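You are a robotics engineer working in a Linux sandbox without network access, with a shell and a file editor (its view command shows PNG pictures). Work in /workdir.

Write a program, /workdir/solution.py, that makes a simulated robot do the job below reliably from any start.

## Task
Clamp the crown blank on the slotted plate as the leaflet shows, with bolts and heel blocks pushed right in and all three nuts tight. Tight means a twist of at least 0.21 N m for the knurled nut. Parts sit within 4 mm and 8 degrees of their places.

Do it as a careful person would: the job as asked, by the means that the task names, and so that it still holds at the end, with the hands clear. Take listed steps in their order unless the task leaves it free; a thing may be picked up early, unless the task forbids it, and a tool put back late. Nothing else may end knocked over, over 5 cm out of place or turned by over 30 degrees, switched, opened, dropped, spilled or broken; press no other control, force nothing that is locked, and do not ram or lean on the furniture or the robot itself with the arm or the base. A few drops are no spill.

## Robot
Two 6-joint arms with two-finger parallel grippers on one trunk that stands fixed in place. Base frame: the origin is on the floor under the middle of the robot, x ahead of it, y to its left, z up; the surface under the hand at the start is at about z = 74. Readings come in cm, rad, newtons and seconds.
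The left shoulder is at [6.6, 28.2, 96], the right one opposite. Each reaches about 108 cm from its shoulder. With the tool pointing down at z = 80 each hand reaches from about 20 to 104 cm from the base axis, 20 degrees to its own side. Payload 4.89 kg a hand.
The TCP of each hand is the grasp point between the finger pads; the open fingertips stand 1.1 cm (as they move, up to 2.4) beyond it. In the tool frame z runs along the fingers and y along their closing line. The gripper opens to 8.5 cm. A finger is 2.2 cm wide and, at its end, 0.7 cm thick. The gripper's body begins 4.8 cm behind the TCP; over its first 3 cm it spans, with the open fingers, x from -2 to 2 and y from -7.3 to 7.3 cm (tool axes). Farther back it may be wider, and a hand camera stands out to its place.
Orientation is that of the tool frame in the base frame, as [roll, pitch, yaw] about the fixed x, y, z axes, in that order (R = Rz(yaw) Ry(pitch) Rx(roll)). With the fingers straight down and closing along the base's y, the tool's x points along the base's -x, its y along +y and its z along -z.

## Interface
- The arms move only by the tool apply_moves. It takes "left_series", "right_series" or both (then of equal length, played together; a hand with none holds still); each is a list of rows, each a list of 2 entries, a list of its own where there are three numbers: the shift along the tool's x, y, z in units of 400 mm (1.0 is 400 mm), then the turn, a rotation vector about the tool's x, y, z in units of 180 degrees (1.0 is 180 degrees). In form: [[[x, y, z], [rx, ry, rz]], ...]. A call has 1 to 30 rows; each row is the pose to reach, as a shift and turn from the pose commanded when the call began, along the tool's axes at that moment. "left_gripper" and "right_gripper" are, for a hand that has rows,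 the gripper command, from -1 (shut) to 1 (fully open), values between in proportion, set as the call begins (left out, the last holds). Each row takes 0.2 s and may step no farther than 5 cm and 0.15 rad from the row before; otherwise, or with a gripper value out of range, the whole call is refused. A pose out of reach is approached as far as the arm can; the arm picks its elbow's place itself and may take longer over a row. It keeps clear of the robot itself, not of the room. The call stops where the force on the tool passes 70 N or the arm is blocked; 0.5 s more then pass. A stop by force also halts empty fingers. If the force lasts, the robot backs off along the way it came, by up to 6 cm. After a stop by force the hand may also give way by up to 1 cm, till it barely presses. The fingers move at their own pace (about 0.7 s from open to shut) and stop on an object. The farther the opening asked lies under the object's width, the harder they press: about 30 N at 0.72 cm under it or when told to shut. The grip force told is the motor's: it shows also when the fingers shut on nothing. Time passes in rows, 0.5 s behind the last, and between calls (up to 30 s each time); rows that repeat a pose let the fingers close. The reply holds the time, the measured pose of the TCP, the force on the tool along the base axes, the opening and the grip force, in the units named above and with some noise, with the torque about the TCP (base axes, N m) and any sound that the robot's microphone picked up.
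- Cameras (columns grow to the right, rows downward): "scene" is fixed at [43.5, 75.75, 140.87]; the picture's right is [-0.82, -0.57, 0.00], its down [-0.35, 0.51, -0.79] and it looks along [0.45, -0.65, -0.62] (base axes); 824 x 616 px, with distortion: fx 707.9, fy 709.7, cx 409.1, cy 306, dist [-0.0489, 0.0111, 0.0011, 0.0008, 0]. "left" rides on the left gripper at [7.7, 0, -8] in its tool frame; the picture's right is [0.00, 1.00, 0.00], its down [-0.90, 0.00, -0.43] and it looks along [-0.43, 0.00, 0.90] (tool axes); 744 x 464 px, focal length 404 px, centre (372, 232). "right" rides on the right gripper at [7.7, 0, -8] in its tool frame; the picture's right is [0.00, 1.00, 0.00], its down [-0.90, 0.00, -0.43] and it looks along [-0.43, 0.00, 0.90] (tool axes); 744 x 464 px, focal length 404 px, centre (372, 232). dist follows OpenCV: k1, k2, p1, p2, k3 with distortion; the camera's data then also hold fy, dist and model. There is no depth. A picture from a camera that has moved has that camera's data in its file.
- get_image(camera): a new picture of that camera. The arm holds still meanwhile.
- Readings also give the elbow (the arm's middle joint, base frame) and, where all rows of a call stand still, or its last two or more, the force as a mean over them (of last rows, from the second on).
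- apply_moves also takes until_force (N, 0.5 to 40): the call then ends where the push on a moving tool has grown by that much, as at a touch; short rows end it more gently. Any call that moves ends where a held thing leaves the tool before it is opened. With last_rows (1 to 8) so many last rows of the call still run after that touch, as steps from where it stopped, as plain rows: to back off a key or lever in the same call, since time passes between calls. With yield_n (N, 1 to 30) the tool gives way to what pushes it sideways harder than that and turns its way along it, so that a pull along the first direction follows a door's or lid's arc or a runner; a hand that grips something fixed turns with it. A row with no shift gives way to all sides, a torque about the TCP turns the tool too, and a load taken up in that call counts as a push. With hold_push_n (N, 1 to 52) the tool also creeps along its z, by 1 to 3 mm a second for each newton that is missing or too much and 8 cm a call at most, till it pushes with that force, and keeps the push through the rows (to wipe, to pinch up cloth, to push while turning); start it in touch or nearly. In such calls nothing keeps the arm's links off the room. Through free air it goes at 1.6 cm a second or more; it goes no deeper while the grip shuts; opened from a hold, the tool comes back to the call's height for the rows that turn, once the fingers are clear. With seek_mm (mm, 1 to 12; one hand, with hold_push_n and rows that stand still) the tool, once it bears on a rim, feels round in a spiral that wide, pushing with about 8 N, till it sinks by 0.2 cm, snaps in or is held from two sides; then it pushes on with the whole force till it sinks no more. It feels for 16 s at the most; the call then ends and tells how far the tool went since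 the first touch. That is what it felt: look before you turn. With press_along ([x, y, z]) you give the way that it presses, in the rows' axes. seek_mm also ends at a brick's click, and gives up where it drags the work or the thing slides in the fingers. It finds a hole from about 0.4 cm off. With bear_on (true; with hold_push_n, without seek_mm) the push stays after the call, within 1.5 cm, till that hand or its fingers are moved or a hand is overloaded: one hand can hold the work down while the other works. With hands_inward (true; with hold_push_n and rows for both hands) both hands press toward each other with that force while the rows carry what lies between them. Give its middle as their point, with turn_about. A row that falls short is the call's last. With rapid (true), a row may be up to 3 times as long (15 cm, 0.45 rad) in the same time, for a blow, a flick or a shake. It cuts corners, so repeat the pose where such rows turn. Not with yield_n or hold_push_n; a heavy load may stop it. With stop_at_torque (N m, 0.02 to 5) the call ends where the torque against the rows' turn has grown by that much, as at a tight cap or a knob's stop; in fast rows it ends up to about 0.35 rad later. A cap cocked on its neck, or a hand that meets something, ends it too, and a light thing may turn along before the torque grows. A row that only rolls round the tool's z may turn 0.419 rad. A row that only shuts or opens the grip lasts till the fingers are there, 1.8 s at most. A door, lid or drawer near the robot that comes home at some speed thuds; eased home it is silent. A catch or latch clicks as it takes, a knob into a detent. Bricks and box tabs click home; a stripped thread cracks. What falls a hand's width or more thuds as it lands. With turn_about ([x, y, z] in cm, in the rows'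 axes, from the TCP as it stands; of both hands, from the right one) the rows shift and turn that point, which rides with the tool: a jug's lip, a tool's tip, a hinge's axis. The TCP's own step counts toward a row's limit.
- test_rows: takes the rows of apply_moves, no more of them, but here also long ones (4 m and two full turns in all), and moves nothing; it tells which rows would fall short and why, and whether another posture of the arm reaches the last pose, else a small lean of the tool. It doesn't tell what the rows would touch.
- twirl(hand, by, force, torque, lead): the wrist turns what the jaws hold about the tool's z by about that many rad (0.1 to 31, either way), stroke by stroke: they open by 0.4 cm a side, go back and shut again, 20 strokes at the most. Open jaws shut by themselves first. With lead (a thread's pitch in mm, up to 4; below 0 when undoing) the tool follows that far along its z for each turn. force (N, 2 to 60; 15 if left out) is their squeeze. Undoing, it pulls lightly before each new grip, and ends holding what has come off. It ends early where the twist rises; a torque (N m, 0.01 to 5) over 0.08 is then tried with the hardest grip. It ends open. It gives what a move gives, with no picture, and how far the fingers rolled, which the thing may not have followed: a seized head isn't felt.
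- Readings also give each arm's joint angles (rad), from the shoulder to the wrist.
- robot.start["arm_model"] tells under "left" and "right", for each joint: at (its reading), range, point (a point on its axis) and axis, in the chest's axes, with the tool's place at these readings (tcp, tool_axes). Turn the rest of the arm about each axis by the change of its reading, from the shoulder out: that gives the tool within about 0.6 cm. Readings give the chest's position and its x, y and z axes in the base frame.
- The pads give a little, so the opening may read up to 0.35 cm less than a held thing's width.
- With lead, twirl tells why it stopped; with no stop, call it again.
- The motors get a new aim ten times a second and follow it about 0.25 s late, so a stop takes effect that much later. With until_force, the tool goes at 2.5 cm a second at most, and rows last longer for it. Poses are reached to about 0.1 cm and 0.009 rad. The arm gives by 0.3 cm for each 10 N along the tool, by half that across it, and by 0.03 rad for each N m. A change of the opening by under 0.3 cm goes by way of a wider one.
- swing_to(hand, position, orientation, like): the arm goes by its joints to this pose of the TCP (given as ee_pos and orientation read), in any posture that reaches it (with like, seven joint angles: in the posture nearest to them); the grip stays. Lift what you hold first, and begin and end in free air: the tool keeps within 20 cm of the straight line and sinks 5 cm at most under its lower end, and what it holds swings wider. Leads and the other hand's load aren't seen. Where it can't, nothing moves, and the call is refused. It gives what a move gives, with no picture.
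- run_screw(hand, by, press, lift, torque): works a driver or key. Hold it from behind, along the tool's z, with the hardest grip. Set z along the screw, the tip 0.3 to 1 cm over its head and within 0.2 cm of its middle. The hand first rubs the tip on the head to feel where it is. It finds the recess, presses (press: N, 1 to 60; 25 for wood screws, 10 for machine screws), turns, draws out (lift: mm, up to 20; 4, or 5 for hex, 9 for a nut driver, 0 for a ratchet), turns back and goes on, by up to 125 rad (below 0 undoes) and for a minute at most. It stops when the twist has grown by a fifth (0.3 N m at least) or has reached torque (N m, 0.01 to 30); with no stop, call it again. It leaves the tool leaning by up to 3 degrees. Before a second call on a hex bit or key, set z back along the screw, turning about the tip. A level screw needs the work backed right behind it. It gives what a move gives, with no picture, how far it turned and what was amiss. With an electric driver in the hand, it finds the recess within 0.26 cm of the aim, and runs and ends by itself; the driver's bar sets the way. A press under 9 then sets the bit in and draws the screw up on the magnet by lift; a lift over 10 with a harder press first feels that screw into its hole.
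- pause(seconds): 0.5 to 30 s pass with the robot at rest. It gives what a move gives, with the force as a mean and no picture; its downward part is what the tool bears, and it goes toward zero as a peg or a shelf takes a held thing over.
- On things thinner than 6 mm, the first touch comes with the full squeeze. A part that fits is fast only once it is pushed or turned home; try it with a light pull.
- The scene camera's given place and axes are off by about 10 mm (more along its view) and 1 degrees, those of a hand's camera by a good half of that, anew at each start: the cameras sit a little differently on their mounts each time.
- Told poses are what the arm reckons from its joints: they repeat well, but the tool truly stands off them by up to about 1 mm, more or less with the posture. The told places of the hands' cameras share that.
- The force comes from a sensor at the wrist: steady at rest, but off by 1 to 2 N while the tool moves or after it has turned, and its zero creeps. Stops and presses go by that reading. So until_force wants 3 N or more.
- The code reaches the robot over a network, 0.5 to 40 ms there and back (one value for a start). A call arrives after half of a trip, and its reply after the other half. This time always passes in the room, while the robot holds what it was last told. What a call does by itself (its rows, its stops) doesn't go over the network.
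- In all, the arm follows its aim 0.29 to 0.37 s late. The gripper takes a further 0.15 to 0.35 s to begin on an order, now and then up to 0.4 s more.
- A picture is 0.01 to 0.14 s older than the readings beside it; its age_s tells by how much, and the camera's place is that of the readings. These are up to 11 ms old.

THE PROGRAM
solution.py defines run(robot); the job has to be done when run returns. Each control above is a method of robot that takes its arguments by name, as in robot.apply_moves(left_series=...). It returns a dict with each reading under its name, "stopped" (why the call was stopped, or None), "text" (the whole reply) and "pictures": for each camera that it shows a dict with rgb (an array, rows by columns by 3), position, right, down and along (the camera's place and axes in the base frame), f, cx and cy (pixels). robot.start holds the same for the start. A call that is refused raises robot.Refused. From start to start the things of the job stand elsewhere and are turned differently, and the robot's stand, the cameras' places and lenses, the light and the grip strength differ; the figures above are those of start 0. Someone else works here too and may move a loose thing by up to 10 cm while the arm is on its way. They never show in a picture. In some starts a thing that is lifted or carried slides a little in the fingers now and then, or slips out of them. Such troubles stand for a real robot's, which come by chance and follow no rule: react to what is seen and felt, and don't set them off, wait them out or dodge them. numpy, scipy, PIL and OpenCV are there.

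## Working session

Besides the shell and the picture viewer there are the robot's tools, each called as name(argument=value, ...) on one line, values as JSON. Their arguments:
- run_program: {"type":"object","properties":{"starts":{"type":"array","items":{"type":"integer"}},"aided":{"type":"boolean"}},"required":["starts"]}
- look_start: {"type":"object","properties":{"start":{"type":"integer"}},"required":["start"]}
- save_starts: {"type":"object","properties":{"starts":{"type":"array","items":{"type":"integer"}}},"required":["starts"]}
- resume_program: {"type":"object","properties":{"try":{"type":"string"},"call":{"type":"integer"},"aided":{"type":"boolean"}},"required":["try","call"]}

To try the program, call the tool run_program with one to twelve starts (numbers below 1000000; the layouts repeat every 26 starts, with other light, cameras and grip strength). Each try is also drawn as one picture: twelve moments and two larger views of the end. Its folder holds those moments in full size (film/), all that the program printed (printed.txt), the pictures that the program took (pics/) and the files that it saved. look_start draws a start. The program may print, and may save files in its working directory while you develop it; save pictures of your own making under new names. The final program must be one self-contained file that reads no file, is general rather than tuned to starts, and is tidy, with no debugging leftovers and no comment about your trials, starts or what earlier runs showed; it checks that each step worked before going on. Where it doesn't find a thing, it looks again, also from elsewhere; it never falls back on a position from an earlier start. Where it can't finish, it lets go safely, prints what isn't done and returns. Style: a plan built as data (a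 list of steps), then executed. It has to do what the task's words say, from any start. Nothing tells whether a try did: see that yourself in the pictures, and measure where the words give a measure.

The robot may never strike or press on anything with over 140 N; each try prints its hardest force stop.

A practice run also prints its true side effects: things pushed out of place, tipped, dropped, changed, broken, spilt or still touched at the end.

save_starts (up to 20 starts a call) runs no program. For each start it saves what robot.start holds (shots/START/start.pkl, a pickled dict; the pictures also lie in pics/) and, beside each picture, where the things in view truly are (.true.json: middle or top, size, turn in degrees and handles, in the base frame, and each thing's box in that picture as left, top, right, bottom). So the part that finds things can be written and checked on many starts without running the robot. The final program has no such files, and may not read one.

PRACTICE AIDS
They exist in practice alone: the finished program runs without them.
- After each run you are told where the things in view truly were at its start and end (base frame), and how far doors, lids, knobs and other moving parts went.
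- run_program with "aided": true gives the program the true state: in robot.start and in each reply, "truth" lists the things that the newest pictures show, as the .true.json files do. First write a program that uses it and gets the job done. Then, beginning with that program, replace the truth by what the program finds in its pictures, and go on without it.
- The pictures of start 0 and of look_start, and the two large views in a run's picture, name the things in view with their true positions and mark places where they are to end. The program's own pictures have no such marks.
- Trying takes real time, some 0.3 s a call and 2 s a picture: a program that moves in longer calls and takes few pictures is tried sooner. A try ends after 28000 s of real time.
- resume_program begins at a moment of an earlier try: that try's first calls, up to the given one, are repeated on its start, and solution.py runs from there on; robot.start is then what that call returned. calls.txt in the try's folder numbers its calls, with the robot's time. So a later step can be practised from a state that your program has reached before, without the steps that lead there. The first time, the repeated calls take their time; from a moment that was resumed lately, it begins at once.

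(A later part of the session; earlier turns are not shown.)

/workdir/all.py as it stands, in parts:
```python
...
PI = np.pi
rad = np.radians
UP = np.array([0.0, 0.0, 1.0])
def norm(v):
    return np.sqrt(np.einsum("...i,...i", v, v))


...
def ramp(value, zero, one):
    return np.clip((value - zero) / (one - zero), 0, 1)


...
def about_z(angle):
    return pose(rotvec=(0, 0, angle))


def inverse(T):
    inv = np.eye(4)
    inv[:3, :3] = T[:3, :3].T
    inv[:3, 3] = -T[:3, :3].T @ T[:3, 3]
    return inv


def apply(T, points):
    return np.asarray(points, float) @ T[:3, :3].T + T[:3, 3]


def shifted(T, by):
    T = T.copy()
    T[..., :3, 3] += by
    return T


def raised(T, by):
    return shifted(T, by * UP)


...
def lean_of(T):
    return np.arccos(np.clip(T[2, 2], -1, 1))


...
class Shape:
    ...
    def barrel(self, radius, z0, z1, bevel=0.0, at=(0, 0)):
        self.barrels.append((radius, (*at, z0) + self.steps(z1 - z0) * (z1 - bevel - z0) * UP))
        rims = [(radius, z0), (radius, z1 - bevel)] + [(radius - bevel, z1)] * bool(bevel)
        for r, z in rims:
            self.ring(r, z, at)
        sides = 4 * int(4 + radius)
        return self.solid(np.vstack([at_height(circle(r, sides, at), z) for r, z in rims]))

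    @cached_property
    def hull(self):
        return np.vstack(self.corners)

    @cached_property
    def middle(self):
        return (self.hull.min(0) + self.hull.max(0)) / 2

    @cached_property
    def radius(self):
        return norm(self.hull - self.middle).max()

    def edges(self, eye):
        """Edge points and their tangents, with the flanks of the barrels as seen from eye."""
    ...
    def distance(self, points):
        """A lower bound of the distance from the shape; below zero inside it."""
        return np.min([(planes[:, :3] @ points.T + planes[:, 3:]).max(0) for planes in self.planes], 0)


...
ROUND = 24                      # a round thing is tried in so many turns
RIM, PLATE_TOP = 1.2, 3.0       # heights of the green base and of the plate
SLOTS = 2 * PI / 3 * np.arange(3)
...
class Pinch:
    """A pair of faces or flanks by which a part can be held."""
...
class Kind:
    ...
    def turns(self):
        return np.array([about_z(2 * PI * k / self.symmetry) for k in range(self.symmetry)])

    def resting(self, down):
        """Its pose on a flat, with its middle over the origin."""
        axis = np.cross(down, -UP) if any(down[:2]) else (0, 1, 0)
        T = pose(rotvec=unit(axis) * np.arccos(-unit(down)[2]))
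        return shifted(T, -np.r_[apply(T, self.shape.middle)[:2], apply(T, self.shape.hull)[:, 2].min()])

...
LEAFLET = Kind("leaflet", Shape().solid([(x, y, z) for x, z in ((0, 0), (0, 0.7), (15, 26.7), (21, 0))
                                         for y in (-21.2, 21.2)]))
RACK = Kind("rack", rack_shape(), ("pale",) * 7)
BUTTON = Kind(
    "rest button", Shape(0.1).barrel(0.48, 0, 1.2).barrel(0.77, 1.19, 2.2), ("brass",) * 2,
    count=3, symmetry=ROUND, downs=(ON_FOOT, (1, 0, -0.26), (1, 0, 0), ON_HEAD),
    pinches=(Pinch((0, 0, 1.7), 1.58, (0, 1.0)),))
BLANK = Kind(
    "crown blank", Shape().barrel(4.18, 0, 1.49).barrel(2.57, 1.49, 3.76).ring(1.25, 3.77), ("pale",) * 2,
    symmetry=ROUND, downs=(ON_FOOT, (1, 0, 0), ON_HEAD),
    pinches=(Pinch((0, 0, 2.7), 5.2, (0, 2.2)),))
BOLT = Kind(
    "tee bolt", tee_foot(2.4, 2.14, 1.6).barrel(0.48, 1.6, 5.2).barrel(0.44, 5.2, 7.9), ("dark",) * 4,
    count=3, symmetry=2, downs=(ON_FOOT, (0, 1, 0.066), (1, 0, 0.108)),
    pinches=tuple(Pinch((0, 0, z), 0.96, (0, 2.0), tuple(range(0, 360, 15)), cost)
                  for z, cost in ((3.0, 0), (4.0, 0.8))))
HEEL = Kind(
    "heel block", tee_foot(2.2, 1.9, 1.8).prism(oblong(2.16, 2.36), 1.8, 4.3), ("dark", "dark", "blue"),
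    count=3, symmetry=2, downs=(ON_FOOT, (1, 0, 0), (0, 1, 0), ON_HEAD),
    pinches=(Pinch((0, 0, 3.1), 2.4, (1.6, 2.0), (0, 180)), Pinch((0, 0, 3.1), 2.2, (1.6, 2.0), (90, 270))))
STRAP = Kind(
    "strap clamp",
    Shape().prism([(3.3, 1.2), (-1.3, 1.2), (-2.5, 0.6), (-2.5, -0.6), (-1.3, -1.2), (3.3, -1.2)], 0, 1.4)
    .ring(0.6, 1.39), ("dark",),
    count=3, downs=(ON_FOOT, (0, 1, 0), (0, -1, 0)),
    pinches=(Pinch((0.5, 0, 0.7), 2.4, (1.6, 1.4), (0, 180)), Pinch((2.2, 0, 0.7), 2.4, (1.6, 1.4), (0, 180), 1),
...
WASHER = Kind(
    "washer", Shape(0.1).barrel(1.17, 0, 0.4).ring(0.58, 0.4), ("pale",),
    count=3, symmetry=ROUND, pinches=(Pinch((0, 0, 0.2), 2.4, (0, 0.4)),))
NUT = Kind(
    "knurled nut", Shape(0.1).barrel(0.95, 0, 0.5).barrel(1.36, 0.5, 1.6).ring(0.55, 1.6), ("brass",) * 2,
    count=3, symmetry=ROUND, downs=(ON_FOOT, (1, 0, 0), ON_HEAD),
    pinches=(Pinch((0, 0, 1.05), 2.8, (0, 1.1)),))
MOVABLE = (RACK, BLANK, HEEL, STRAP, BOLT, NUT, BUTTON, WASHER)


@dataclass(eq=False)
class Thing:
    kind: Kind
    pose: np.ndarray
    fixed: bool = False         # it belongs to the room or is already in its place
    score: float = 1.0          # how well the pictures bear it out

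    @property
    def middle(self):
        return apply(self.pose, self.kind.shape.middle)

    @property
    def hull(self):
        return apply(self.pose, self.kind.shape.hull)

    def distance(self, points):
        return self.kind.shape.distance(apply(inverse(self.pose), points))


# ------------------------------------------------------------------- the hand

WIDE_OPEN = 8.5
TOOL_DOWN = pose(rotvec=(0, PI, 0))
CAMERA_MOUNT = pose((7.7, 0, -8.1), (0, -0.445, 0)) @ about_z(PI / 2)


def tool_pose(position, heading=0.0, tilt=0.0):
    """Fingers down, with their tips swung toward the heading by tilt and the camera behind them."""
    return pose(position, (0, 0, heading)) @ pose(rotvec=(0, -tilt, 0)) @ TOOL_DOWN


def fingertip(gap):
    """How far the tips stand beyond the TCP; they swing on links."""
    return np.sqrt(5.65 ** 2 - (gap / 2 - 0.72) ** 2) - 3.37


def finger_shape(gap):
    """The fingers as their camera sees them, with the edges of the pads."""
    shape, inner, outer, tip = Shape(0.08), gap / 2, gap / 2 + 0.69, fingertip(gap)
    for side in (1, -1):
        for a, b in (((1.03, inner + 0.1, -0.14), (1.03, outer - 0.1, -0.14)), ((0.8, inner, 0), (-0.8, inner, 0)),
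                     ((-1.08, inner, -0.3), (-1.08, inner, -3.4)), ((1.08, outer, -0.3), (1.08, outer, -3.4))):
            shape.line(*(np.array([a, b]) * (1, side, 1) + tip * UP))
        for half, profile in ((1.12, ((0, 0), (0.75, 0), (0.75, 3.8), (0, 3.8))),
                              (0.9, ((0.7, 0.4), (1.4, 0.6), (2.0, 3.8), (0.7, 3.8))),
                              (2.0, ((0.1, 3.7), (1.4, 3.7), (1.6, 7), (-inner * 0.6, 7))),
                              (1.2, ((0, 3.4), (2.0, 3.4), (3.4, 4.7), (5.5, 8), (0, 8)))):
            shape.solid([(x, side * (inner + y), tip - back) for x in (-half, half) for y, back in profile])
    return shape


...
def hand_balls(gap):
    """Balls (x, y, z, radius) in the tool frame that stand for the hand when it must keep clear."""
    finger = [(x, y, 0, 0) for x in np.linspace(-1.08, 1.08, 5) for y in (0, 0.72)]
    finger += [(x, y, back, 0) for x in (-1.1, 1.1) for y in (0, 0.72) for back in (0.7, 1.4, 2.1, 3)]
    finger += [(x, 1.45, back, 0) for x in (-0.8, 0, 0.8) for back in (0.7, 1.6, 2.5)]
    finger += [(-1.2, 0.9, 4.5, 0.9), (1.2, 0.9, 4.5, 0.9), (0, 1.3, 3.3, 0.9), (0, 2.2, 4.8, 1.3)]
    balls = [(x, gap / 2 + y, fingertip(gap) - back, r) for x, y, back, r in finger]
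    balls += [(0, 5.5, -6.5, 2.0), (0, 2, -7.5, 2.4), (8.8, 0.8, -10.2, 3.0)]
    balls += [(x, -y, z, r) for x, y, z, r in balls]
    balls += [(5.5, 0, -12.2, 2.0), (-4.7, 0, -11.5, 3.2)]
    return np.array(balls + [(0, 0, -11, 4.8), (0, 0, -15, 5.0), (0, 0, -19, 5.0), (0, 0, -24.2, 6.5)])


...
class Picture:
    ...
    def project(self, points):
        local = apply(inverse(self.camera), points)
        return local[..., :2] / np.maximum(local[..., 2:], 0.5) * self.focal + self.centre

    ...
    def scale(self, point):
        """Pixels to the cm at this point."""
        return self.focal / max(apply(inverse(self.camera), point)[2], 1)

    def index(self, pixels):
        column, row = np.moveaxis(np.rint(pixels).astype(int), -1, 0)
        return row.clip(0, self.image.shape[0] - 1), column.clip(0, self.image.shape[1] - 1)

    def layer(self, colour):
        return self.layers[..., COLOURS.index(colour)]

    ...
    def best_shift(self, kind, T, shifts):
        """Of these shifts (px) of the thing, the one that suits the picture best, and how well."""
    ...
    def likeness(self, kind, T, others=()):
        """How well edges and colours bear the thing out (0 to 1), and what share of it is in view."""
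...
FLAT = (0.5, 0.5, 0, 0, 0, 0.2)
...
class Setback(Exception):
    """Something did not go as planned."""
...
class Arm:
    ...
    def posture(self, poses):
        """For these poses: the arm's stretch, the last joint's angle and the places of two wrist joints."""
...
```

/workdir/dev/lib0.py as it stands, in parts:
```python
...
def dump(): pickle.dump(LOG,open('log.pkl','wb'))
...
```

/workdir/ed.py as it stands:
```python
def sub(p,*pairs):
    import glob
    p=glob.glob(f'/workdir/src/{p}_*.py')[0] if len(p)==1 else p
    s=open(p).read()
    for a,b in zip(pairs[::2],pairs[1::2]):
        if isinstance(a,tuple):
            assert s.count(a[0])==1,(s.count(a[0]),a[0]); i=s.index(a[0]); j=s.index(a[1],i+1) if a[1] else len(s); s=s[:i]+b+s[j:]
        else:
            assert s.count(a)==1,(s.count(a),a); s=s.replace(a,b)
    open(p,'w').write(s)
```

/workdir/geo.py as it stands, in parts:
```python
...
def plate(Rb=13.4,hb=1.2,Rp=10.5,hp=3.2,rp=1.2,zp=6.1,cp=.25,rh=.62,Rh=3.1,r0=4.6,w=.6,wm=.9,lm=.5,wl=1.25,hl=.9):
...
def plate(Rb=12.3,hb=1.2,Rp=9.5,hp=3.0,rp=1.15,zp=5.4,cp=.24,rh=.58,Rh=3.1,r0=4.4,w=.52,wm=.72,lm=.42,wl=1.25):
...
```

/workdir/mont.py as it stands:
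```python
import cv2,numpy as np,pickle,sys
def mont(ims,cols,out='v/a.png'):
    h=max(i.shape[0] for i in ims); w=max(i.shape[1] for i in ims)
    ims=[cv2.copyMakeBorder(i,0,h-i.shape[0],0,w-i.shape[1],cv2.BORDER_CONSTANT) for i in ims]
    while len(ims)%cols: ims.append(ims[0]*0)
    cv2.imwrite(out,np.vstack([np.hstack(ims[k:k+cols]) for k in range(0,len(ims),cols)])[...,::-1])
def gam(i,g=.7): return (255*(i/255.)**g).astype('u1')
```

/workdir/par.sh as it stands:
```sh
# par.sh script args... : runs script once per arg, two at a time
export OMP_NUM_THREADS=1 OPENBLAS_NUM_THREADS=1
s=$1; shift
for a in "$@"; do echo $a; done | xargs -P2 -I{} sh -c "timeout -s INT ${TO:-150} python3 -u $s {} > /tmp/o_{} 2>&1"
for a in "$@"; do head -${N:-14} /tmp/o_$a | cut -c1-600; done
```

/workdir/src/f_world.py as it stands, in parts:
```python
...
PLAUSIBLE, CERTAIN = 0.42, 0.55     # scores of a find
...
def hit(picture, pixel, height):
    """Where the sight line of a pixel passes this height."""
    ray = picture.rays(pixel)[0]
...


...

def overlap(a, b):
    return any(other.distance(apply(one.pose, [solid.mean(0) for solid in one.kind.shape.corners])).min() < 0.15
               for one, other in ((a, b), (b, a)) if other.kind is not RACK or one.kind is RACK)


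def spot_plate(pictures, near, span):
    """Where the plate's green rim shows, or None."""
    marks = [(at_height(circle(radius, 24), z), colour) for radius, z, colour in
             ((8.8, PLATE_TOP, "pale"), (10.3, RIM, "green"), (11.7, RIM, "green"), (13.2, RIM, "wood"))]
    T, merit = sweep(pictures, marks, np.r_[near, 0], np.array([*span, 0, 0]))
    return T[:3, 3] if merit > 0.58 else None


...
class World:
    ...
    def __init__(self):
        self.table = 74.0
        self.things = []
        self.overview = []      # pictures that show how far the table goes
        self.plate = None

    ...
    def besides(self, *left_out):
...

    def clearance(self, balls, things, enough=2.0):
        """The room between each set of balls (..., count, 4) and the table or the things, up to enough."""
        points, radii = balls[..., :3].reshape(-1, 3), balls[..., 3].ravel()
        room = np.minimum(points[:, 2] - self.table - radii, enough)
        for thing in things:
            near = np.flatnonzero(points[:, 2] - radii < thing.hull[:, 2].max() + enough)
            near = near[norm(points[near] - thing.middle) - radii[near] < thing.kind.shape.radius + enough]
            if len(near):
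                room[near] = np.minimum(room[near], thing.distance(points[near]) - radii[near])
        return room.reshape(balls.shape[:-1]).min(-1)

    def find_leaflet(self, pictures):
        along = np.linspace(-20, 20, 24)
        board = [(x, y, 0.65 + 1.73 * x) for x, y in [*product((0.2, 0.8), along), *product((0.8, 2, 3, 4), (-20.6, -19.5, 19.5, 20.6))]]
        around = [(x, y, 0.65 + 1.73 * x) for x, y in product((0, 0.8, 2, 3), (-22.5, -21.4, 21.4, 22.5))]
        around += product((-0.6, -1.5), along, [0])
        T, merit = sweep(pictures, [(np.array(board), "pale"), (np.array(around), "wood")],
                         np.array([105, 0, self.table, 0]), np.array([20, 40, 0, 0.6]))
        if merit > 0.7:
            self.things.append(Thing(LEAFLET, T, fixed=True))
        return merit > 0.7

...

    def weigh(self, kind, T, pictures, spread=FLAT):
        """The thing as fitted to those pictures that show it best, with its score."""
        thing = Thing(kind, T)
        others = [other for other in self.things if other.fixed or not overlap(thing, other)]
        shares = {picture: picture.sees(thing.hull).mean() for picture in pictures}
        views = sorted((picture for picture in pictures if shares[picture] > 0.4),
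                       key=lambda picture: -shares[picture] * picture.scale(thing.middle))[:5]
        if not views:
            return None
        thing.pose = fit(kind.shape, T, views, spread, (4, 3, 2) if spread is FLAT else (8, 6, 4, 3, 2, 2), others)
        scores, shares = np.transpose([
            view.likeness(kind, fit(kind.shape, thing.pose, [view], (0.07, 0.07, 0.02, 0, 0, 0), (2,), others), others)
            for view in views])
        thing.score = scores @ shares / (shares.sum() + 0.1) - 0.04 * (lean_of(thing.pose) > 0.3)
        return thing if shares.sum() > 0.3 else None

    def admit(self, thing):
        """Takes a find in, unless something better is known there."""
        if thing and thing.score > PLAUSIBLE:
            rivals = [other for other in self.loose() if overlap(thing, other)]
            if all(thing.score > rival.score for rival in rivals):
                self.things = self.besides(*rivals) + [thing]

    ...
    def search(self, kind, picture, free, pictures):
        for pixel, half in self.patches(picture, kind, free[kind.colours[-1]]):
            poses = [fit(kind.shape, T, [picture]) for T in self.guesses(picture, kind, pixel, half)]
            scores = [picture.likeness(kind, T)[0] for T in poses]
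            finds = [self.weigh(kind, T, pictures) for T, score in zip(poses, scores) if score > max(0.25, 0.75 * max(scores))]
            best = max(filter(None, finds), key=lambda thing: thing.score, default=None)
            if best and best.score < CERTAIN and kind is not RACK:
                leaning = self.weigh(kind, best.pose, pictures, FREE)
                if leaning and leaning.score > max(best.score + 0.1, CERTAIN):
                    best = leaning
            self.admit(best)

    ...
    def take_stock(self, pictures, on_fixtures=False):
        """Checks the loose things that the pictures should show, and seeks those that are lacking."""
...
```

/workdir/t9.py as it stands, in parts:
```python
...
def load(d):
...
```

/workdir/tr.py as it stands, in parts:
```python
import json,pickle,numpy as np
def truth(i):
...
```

```bash
cd /workdir && python3 - <<'E'
from ed import sub
sub('c','(3.4, 4.7), (5.5, 8)','(3.5, 4.5), (6.4, 8)',
'tuple(range(0, 360, 15))','tuple(range(0, 180, 15))',
'Pinch((0, 0, 3.1), 2.4, (1.6, 2.0), (0, 180)), Pinch((0, 0, 3.1), 2.2, (1.6, 2.0), (90, 270))','Pinch((0, 0, 3.1), 2.4, (1.6, 2.0)), Pinch((0, 0, 3.1), 2.2, (1.6, 2.0), (90,))',
'WIDE_OPEN = 8.5\n','WIDE_OPEN = 8.5\nSLACK = 0.9                     # the fingers come and go opened so much wider than the part\n',
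'''    """Balls (x, y, z, radius) in the tool frame that stand for the hand when it must keep clear."""''','''    """Balls (x, y, z, radius) in the tool frame that stand for the hand, from this gap to SLACK wider."""''',
'[(x, gap / 2 + y, fingertip','[(x, gap / 2 + y + SLACK / 2 * (y > 0), fingertip',
'''MOVABLE = (RACK, BLANK, HEEL, STRAP, BOLT, NUT, BUTTON, WASHER)
''','''MOVABLE = (RACK, BLANK, HEEL, STRAP, BOLT, NUT, BUTTON, WASHER)


@dataclass(frozen=True)
class Seat:
    """Where a part belongs, along a slot's line, and how it gets there."""
    radius: float
    height: float
    entry: float = 0.0          # so far above the seat it meets its hole or pin
    drop: float = 0.0           # so far above the seat it is let go
    run: float = 0.0            # so far it is slid along the slot
    turn: float = 0.0           # so far it is screwed on before it is let go

    def pose(self, plate, slot):
        return plate @ about_z(SLOTS[slot]) @ pose((self.radius, 0, self.height))

    def way(self, plate, slot):
        """The part's poses from the end of its way down till it is let go."""
        shares = (0, 0.5, 1) if self.run or self.turn else (1,)
        return np.array([self.pose(plate, slot) @ pose(((1 - share) * self.run, 0, self.drop), -share * self.turn * UP)
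                         for share in shares])


SEATS = {
    BUTTON: Seat(-3.1, 1.8, entry=1.2, drop=0.35),
    BLANK: Seat(0, 3.98, entry=1.45),
    BOLT: Seat(5.62, RIM, run=5.35),
    HEEL: Seat(7.92, RIM, run=3.0),
    STRAP: Seat(5.62, 5.5, entry=3.6),
    WASHER: Seat(5.62, 6.9, entry=2.2, drop=0.7),
    NUT: Seat(5.62, 8.05, entry=1.05, turn=1.5),
}
''','''    def resting(self, down):''','''    @cached_property
    def sag(self):
        """How far it can slide down in the fingers without leaving them."""
        return self.shape.hull[:, 2].max() - self.pinches[0].point[2] + 0.9

    def resting(self, down):''')
sub('f','''               for one, other in ((a, b), (b, a)) if other.kind is not RACK or one.kind is RACK)''','''               for one, other in ((a, b), (b, a)))''',
'''            rivals = [other for other in self.loose() if overlap(thing, other)]
''','''            rivals = self.rivals(thing)
''',
'''        others = [other for other in self.things if other.fixed or not overlap(thing, other)]
''','''        others = self.besides(*self.rivals(thing))
''',
'''    def clearance(''','''    def fixtures(self):
        return [thing for thing in self.things if thing.fixed or thing.kind is RACK]

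    def rivals(self, thing):
        """The loose things that can't be there if this one is."""
        return [other for other in self.loose() if (other.kind is RACK) == (thing.kind is RACK) and overlap(thing, other)]

    def clearance(''',
'def weigh(self, kind, T, pictures, spread=FLAT):','def weigh(self, kind, T, pictures, spread=FLAT, least=1.1):',
'''with its score."""''','''with its score; None if they show too little."""''',
'if shares.sum() > 0.3 else None','if shares.sum() > least else None',
'''            scores = [picture.likeness(kind, T)[0] for T in poses]
''','''            poses = [T for T in poses if not any(overlap(Thing(kind, T), other) for other in self.fixtures() if other.kind is not kind)]
            scores = [picture.likeness(kind, T)[0] for T in poses]
''',
'''def overlap(a, b):
''','''def overlap(a, b):
    if norm(a.middle - b.middle) > a.kind.shape.radius + b.kind.shape.radius:
        return False
''',
'''    def admit(''','''    def confirm(self, thing, picture):
        """Finds the thing in a close picture, within about a cm of where it should be, and notes its pose."""
        pixel, height = picture.project(thing.middle), thing.middle[2]
        shifts = np.array(list(product(np.linspace(-0.8, 0.8, 15), repeat=2))) * picture.scale(thing.middle)
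        shift, _ = picture.best_shift(thing.kind, thing.pose, shifts)
        starts = thing.pose, shifted(thing.pose, hit(picture, pixel + shift, height) - thing.middle)
        seen = best_find(self.weigh(thing.kind, T, [picture], least=0.25) for T in starts)
        if seen is None or seen.score < PLAUSIBLE:
            return False
        thing.pose = seen.pose
        return True

    def admit(''',
'''            finds = [self.weigh(kind, T, pictures) for T, score in zip(poses, scores) if score > max(0.25, 0.75 * max(scores))]
            best = max(filter(None, finds), key=lambda thing: thing.score, default=None)
''','''            best = best_find(self.weigh(kind, T, pictures) for T, score in zip(poses, scores)
                             if score > max(0.25, 0.75 * max(scores)))
''',
'def spot_plate','''def best_find(finds):
    return max(filter(None, finds), key=lambda thing: thing.score, default=None)


def spot_plate''',
"        self.overview = []      # pictures that show how far the table goes\n","        self.spots = None       # points of the table that are well away from its edges\n",
'''    def find_leaflet''','''    def map_table(self, pictures):
        grid = np.dstack(np.meshgrid(np.arange(44.0, 104, 1.5), np.arange(-48.0, 49, 1.5), self.table))
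        votes = 0
        for picture in pictures:
            at = picture.index(picture.project(grid))
            votes += (picture.layer("wood")[at] - 0.4) * picture.open[at]
        wood = cv2.morphologyEx((votes > 0).astype(np.uint8), cv2.MORPH_OPEN, np.ones((3, 3)))
        self.spots = grid[cv2.erode(cv2.dilate(wood, np.ones((9, 9))), np.ones((15, 15)), borderValue=0) > 0]

    def find_leaflet''')
E
cat > src/g_planning.py <<'E'
# ------------------------------------------------- choosing hands and grips

TILTS = rad([sign * tilt for sign in (1, -1) for tilt in (*range(0, 50, 7), *range(56, 180, 11))][1:])
BITES = list(product((0, 0.3, -0.3, 0.6, -0.6), (0, 0.1, 0.35, 0.6, 0.9)))  # pinch point from the pad's middle line and tip
EASY = 4.5                      # a move of less cost is made without seeking a way by the table


@dataclass
class Grip:
    tool: np.ndarray            # the TCP's pose in the part's frame
    width: float
    cost: float


@dataclass
class Move:
    """A part taken from one pose along a way of poses, with one grip."""
    cost: float = np.inf
    part: Thing = None
    arm: Arm = None
    grip: Grip = None
    start: np.ndarray = None
    way: np.ndarray = None
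    final: bool = False


def cheapest(moves):
    return min(moves, key=lambda move: move.cost, default=Move())


@lru_cache(maxsize=None)
def grips_of(kind):
    """All the ways of holding a part; those that cover little of its faces cost more."""
    grips = []
    for pinch, tilt, (aside, depth) in product(kind.pinches, TILTS, BITES):
        tips = tool_pose((0, 0, 0), 0, tilt) @ pose((aside, 0, depth))
        face = [(x * pinch.face[0], 0, z * pinch.face[1]) for x, z in product(np.linspace(-0.45, 0.45, 7), repeat=2)]
        x, _, z = apply(inverse(tips), face).T
        cover = ramp(np.minimum(1.1 - abs(x), -z), 0, 0.5).mean()
        if cover > (0.7 if kind is BOLT else 0.2):
            cost = pinch.cost + 3 * (1 - cover) ** 2 + 0.3 * abs(aside)
            grips += [Grip(pose(pinch.point, rad(turn) * UP) @ tips @ pose(-fingertip(pinch.width) * UP), pinch.width,
                           cost + 0.3 * abs(np.sin(rad(turn)))) for turn in pinch.turns]
    return grips


def as_balls(points, radius=0.0):
    return np.concatenate([points, np.broadcast_to(radius, points.shape[:-1])[..., None]], -1)


def carried(poses, points):
    """The points, given in a frame, for each of these poses of that frame."""
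    return points @ np.swapaxes(poses[..., :3, :3], -1, -2) + poses[..., None, :3, 3]


def arm_balls(arm, poses, gap):
    hand = hand_balls(round(gap, 1))
    return np.concatenate([as_balls(carried(poses, hand[:, :3]), hand[:, 3]), as_balls(arm.posture(poses)[2], 6.5)], -2)


def hover_height(part):
    """From so far above the grip, the fingers clear the part and the camera sees it."""
    return max(4.0, part.hull[:, 2].max() - apply(part.pose, part.kind.pinches[0].point)[2] + 2.8)


class Planner:
    def __init__(self, world, arms):
        self.world, self.arms = world, arms
        self.active = None

    def crowding(self, arm, poses, grip, things):
        """For each row of TCP poses, how tight it is for the hand; inf if it would touch something."""
        balls = arm_balls(arm, poses, grip.width).reshape(len(poses), -1, 4)
        room, beside = (self.world.clearance(balls + (0, 0, lift, 0), things, 0.7) for lift in (0, 0.6))
        return np.where(room > 0.08, 0.5 * ramp(room, 0.25, 0.08) + 3 * ramp(beside, 0.65, 0.05) ** 2, np.inf)

    def direct(self, part, ways, things, entry=0.0):
        """The cheapest move of the part along one of the ways (rows of poses), clear of the things."""
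        kind, best = part.kind, Move()
        loose = [thing for thing in things if not thing.fixed]
        swept = as_balls(carried(raised(ways, 0.3), kind.shape.points[::8])).reshape(len(ways), -1, 4)
        ends = (part.pose @ kind.turns)[:, None], ways[self.world.clearance(swept, loose) > 0.15]
        grips = grips_of(kind)
        for poses in ends:
            downward = poses[:, 0, 2, :3] @ np.reshape([grip.tool[:3, 2] for grip in grips], (-1, 3)).T < -0.55
            grips = [grip for grip, usable in zip(grips, downward.any(0)) if usable]
        for arm in self.arms if grips else ():
            tools = [poses @ np.array([grip.tool for grip in grips])[:, None, None] for poses in ends]
            strains = [(np.maximum(arm.strain(poses), arm.strain(raised(poses, lift))) + 4 * abs(poses[..., 2, 1])).max(2)
                       for poses, lift in zip(tools, (hover_height(part), entry + kind.sag + 1))]
            costs = np.array([grip.cost for grip in grips]) + 0.3 * (arm is not self.active)
            bounds = costs + strains[0].min(1) + strains[1].min(1)
            for g in np.argsort(bounds):
                if bounds[g] >= best.cost - 0.03:
                    break
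                cost, chosen = costs[g], []
                for poses, tool, strain in zip(ends, tools, strains):
                    able = cost + strain[g] < best.cost
                    total = np.where(able, strain[g], np.inf)
                    if able.any():
                        total[able] += self.crowding(arm, tool[g][able], grips[g], things)
                    cost += total.min()
                    chosen.append(poses[total.argmin()])
                if cost < best.cost:
                    best = Move(cost, part, arm, grips[g], chosen[0][0], chosen[1])
        return best

    def free_spots(self, part, price, count):
        """A few points of the table with room for the part; price tells what each costs besides."""
        spots = self.world.spots
        room = np.min([thing.distance(spots + 0.7 * UP) for thing in self.world.besides(part)], 0)
        room -= norm((part.hull - part.middle)[:, :2]).max()
        costs = np.where(room > 1.2, price(spots) + ramp(room, 5, 1.2), np.inf)
        for _ in range(count):
            if np.isfinite(costs).any():
                spot = spots[costs.argmin()]
                costs[norm(spots - spot) < 8] = np.inf
                yield spot

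    def shared_spots(self, part, goal, count):
        """Free spots on the part's way to the goal; those that both hands reach come first."""
        def price(spots):
            reach = np.max([norm((spots - arm.base)[:, :2]) for arm in self.arms], 0)
            return 0.02 * (norm(spots - part.middle) + norm(spots - goal)) + 2 * ramp(reach, 88, 100)
        return self.free_spots(part, price, count)

    def by_the_table(self, part, ways, entry):
        """The first of two moves, between which the part stands on the table."""
        kind, things, best = part.kind, self.world.besides(part), Move()
        for spot in self.shared_spots(part, ways[0, 0, :3, 3], 5):
            for rest in kind.rests[:ROUND // kind.symmetry:3]:
                stand = Thing(kind, shifted(rest, spot))
                onward = self.direct(stand, ways, things, entry)
                if onward.cost < best.cost:
                    first = self.direct(part, (stand.pose @ kind.turns)[:, None], things)
                    first.cost += onward.cost + 1.5
                    best = cheapest([best, first])
            if best.cost < 2 * EASY:
                break
        return best

    def onto_table(self, part, spots, rests):
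        ways = np.array([shifted(rest, spot) @ turn for spot in spots for rest in rests
                         for turn in (part.kind.turns if lean_of(rest) < 0.1 else part.kind.turns[::12] if part.kind.symmetry == ROUND else part.kind.turns)])
        return self.direct(part, ways[:, None], self.world.besides(part)) if len(ways) else Move()

    def turn_over(self, part, goal):
        """A move that leaves the part nearer to upright."""
        rests = [rest for rest in part.kind.rests if lean_of(rest) < lean_of(part.pose) - 0.8]
        return self.onto_table(part, self.shared_spots(part, goal, 2), rests)

    def make_room(self, part, ways, entry):
        """A move that takes another part out of this one's way."""
        fixtures = self.world.fixtures()
        move = self.direct(part, ways, fixtures, entry)
        if move.part is None:
            move = self.direct(part, raised(part.pose @ part.kind.turns, 0.1)[:, None], fixtures)
        needed = [as_balls(carried(ways[0], part.kind.shape.points[::8])).reshape(-1, 4)]
        if move.part:
            needed.append(arm_balls(move.arm, np.r_[[move.start], move.way] @ move.grip.tool, move.grip.width).reshape(-1, 4))
        needed = np.vstack(needed)
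        needed = needed[needed[:, 2] - needed[:, 3] < self.world.table + 9]
        for other in self.world.besides(part, *fixtures):
            if (other.distance(needed[:, :3]) - needed[:, 3]).min() < 0.3:
                def price(spots, other=other):
                    room = (norm(spots[:, None, :2] - needed[:, :2]) - needed[:, 3]).min(1)
                    return np.where(room > other.kind.shape.radius + 3, 0.05 * norm(spots - other.middle), np.inf)
                lying = other.kind.resting(-other.pose[2, :3])
                rests = [about_z(turn) @ lying for turn in np.arange(0, 2 * PI, PI / 6)]
                yield self.onto_table(other, self.free_spots(other, price, 2), rests)

    def next_move(self, kind, slot):
        """The move that brings one of the loose parts of this kind to its seat, or nearer to that."""
        seat, parts = SEATS[kind], self.world.loose(kind)
        ways = seat.way(self.world.plate.pose, slot) @ kind.turns[:, None]
        best = cheapest(self.direct(part, ways, self.world.besides(part), seat.entry) for part in parts)
        best.final = True
        if best.cost > EASY:
            best = cheapest([best] + [self.by_the_table(part, ways, seat.entry) for part in parts])
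        if best.part is None:
            best = cheapest(self.turn_over(part, ways[0, 0, :3, 3]) for part in parts)
        if best.part is None:
            best = cheapest(move for part in parts for move in self.make_room(part, ways, seat.entry))
        if best.part is None:
            raise Setback(f"no hand can get at a {kind.name}")
        return best


E
cat > t12.py <<'E'
# offline planning on true layouts
from lib import *
from tr import truth
KN={'crown blank':BLANK,'rest button':BUTTON,'tee bolt':BOLT,'heel block':HEEL,'strap clamp':STRAP,'clamp washer':WASHER}
def desc(m):
    a=m.start@m.grip.tool; b=m.way[0]@m.grip.tool; t=lambda T:np.degrees(np.arctan2(-T[2,0],-T[2,2]))
    return '%s%s%s%.1f(%d,%d)'%(m.part.kind.name.split()[-1][:2],'' if m.final else '*',m.arm.side[0].upper(),m.cost,round(t(a)),round(t(b)))
def simulate(w,arms,kinds=None):
    pl=Planner(w,arms); t0=time.time(); o=[]
    for kind in kinds or SEATS:
        for slot in (1,2,0)[:kind.count]:
            for k in range(5):
                if not w.loose(kind): break
                try: m=pl.next_move(kind,slot)
                except Setback as e: o.append('FAIL '+str(e)); break
                pl.active=m.arm; o.append(desc(m)); m.part.pose=m.way[-1]
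                if m.final: m.part.fixed=True; m.part.pose=SEATS[kind].pose(w.plate.pose,slot); break
    print('%.0fs'%(time.time()-t0),' '.join(o))
if __name__=='__main__':
    from t9 import load
    import os
    d='runs/'+sys.argv[1]; w,PP,tr,arms=load(d); w.map_table(PP); print(w.spots.min(0),w.spots.max(0))
    if not os.path.exists(d+'/w.pkl'):
        w.find_leaflet(PP); w.take_stock(PP); pickle.dump([(t.kind.name,t.pose,t.fixed) for t in w.things[1:]],open(d+'/w.pkl','wb'))
    K={k.name:k for k in MOVABLE+(LEAFLET,)}; w.things[1:]=[Thing(K[n],p,f) for n,p,f in pickle.load(open(d+'/w.pkl','rb'))]
    print(len(w.things)); simulate(w,list(arms.values()))
E
TO=280 sh par.sh t12.py 011_start{0,5,13,17}
```

```text
left [87.92  9.03 73.99] 179.93 0 [0.3  0.32 0.51] [ 2.8  -4.69  5.52]
right [88.1   8.92 74.1 ] -179.9 0 [-0.11  0.21  0.17] [-3.73 -4.02 -3.95]
[ 69.5  -37.5   73.99] [92.   37.5  73.99]
22
6s buL0.5(0,0) buL0.2(0,0) buL0.7(7,7) blL0.3(7,7) boL1.9(21,21) boL1.0(7,7) boL2.9(21,21) blL1.8(21,21) blL0.7(7,7) blL0.3(0,0) clL1.7(14,14) clL1.3(0,0) clL0.9(0,0) waR1.9(14,14) waR3.0(28,28) waR1.0(7,7) nuL1.3(14,14) nuL1.9(21,21) nuR1.0(7,7)
left [83.18 -0.96 74.04] 179.89 0 [ 0.27 -0.05  0.03] [11.26  1.56  2.79]
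right [83.  -0.9 74. ] -179.88 0 [-0.11 -0.4  -0.4 ] [-8.94  0.54  0.99]
[ 65.   -37.5   74.04] [92.   37.5  74.04]
22
6s buL0.4(0,0) buR0.8(7,7) buR1.3(14,14) blR0.2(0,0) boL2.3(21,21) boL0.7(0,0) boL0.3(0,0) blR0.8(0,0) blL0.8(0,0) blL0.3(0,0) clR1.2(0,0) clL1.4(0,0) clL0.7(0,0) waR0.9(0,0) waR1.0(7,7) waR0.5(0,0) nuR0.3(0,0) nuR0.9(14,14) nuR0.2(0,0)
left [82.94 -0.92 73.96] 179.97 0 [ 0.94  0.54 -0.55] [6.08 4.95 4.98]
right [82.9  -1.05 74.01] 179.94 0 [-0.04 -0.05 -0.75] [ 8.88 -6.51  1.17]
[ 63.5  -37.5   73.96] [92.   37.5  73.96]
22
8s buL0.5(0,0) buL2.9(28,28) bu*R7.0(26,-49) buR0.4(7,7) blR0.2(0,0) boR2.1(21,21) boL1.0(0,0) boL1.1(7,7) blR0.8(7,7) blL0.8(0,0) blL0.4(0,0) clR1.3(0,0) clL1.4(0,0) clL0.8(0,0) waR0.9(0,0) waR1.0(7,7) waR0.7(0,0) nuR0.3(0,0) nuR0.8(14,14) nuR0.2(0,0)
left [ 83.06 -10.86  73.98] 179.98 0 [0.05 0.26 0.11] [-5.78  5.43 -2.92]
right [ 82.88 -11.02  74.08] -179.95 0 [ 0.08  0.08 -0.47] [-0.21  7.13  3.18]
[ 63.5  -37.5   73.98] [92.   37.5  73.98]
22
42s buR0.5(0,0) buR0.2(0,0) buR0.6(7,7) blR0.2(0,0) boR2.5(21,21) bo*L3.3(15,14) boR1.2(14,14) boL2.4(14,14) blR0.7(0,0) blR1.3(14,14) blL0.6(0,0) clR1.3(0,0) clR1.5(0,0) clL1.3(0,0) waR0.8(0,0) waR0.5(0,0) waR0.6(0,0) nuR0.2(0,0) nuR0.3(0,0) nuR0.2(0,0)
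```

```bash
cd /workdir && ls && wc -l src/* && cat src/a_*.py src/b_*.py
```

```text
__pycache__
all.py
dev
ed.py
geo.py
lib.py
mk.sh
mont.py
o.sh
par.sh
pics
runs
shots
solution.py
src
start0
t1.py
t10.py
t11.py
t12.py
t2.py
t3.py
t4.py
t5.py
t6.py
t7.py
t8.py
t9.py
tr.py
v
x0.pkl
x1.pkl
x2.pkl
  116 src/a_geometry.py
   92 src/b_shapes.py
  217 src/c_catalogue.py
  207 src/d_vision.py
  114 src/e_arm.py
  281 src/f_world.py
  188 src/g_planning.py
 1215 total
"""Clamps the crown blank on the slotted plate, in the order that the leaflet shows.

The hand cameras are calibrated on the plate and find the parts by colour and outline.
PLAN, at the end of the file, lists the steps; each is repeated till its check passes.
"""

from dataclasses import dataclass
from functools import cached_property, lru_cache
from itertools import product

import cv2
import numpy as np
from scipy.spatial import ConvexHull
from scipy.spatial.transform import Rotation

# ------------------------------------------------------------------ geometry
# Lengths are in cm, angles in rad, poses are 4 x 4 matrices.

PI = np.pi
rad = np.radians
UP = np.array([0.0, 0.0, 1.0])


def norm(v):
    return np.sqrt(np.einsum("...i,...i", v, v))


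def unit(v):
    v = np.asarray(v, float)
    return v / np.maximum(norm(v), 1e-9)[..., None]


def wrap(angle, period=2 * PI):
    return (angle + period / 2) % period - period / 2


def ramp(value, zero, one):
    return np.clip((value - zero) / (one - zero), 0, 1)


def pose(position=(0, 0, 0), rotvec=(0, 0, 0)):
    T = np.eye(4)
    T[:3, :3] = cv2.Rodrigues(np.array(rotvec, float))[0]
    T[:3, 3] = position
    return T


def about_z(angle):
    return pose(rotvec=(0, 0, angle))


def inverse(T):
    inv = np.eye(4)
    inv[:3, :3] = T[:3, :3].T
    inv[:3, 3] = -T[:3, :3].T @ T[:3, 3]
    return inv


def apply(T, points):
    return np.asarray(points, float) @ T[:3, :3].T + T[:3, 3]


def shifted(T, by):
    T = T.copy()
    T[..., :3, 3] += by
    return T


def raised(T, by):
    return shifted(T, by * UP)


def turned(T, rotvec, centre):
    """T turned about a point; both are given in the frame that T is given in."""
    return pose(centre, rotvec) @ shifted(T, -np.asarray(centre))


def rotvec_of(T):
    return Rotation.from_matrix(T[:3, :3]).as_rotvec()


def yaw_of(T):
    return np.arctan2(T[1, 0], T[0, 0])


def lean_of(T):
    return np.arccos(np.clip(T[2, 2], -1, 1))


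def apart(A, B):
    """Distance and angle between two poses."""
    return norm(A[:3, 3] - B[:3, 3]), norm(rotvec_of(inverse(A) @ B))


def between(A, B, share):
    T = A @ pose(rotvec=share * rotvec_of(inverse(A) @ B))
    T[:3, 3] = A[:3, 3] + share * (B[:3, 3] - A[:3, 3])
    return T


def circle(radius, count, at=(0, 0)):
    angle = 2 * PI * np.arange(count) / count
    return np.c_[np.cos(angle), np.sin(angle)] * radius + at


def oblong(length, width, bevel=0.0):
    """Corners of a rectangle, anticlockwise, cut off by a bevel."""
    x, y = length / 2, width / 2
    half = [(x, y - bevel), (x - bevel, y), (bevel - x, y), (-x, y - bevel)] if bevel else [(x, y), (-x, y)]
    return np.r_[half, np.negative(half)]


def at_height(outline, *heights):
    return np.vstack([np.c_[outline, np.full(len(outline), z)] for z in heights])


# -------------------------------------------------------------------- shapes

class Shape:
    """A union of convex solids, with points along the edges that a camera can see."""

    def __init__(self, spacing=0.12):
        self.spacing = spacing
        self.corners = []
        self.planes = []
        self.barrels = []
        self.points = np.zeros((0, 3))
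        self.tangents = np.zeros((0, 3))

    def steps(self, length):
        count = max(1, int(length / self.spacing + 0.37))
        return (np.arange(count)[:, None] + 0.5) / count

    def line(self, a, b):
        a, b = np.array(a, float), np.array(b, float)
        share = self.steps(norm(b - a))
        self.points = np.r_[self.points, a + share * (b - a)]
        self.tangents = np.r_[self.tangents, np.tile(unit(b - a), (len(share), 1))]
        return self

    def ring(self, radius, z, at=(0, 0), arc=(0, 2 * PI)):
        angle = arc[0] + (arc[1] - arc[0]) * self.steps((arc[1] - arc[0]) * min(radius, np.sqrt(radius)))
        outward = np.c_[np.cos(angle), np.sin(angle), 0 * angle]
        self.points = np.r_[self.points, radius * outward + [*at, z]]
        self.tangents = np.r_[self.tangents, np.cross(UP, outward)]
        return self

    def solid(self, corners):
        self.corners.append(np.array(corners, float))
        self.planes.append(np.unique(ConvexHull(corners).equations.round(6), axis=0))
        return self

    def prism(self, outline, z0, z1):
        low, high = at_height(outline, z0), at_height(outline, z1)
        for i in range(len(low)):
            self.line(low[i - 1], low[i]).line(high[i - 1], high[i]).line(low[i], high[i])
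        return self.solid(np.r_[low, high])

    def barrel(self, radius, z0, z1, bevel=0.0, at=(0, 0)):
        self.barrels.append((radius, (*at, z0) + self.steps(z1 - z0) * (z1 - bevel - z0) * UP))
        rims = [(radius, z0), (radius, z1 - bevel)] + [(radius - bevel, z1)] * bool(bevel)
        for r, z in rims:
            self.ring(r, z, at)
        sides = 4 * int(4 + radius)
        return self.solid(np.vstack([at_height(circle(r, sides, at), z) for r, z in rims]))

    @cached_property
    def hull(self):
        return np.vstack(self.corners)

    @cached_property
    def middle(self):
        return (self.hull.min(0) + self.hull.max(0)) / 2

    @cached_property
    def radius(self):
        return norm(self.hull - self.middle).max()

    def edges(self, eye):
        """Edge points and their tangents, with the flanks of the barrels as seen from eye."""
        points, tangents = [self.points], [self.tangents]
        for radius, axis in self.barrels:
            x, y, _ = eye - axis[0]
            spread = np.arccos(radius / max(np.hypot(x, y), radius))
            for angle in np.arctan2(y, x) + np.array([-spread, spread]):
                points.append(axis + (radius * np.cos(angle), radius * np.sin(angle), 0))
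                tangents.append(0 * axis + UP)
        return np.vstack(points), np.vstack(tangents)

    def entries(self, eye, points, grow=-0.02):
        """For each solid, at what share of the way from eye to each point it begins; inf if it is missed."""
        rays, found = (points - eye).astype(np.float32), []
        for planes in self.planes:
            slope = planes[:, :3].astype(np.float32) @ rays.T + 1e-12
            share = (grow - planes[:, :3] @ eye - planes[:, 3]).astype(np.float32)[:, None] / slope
            enter = np.where(slope < 0, share, 0).max(0)
            leave = np.where(slope > 0, share, np.inf).min(0)
            found.append(np.where(enter < leave, enter, np.inf))
        return np.array(found)

    def hides(self, eye, points, grow=-0.02):
        return self.entries(eye, points, grow).min(0) < 1

    def distance(self, points):
        """A lower bound of the distance from the shape; below zero inside it."""
        return np.min([(planes[:, :3] @ points.T + planes[:, 3:]).max(0) for planes in self.planes], 0)
```

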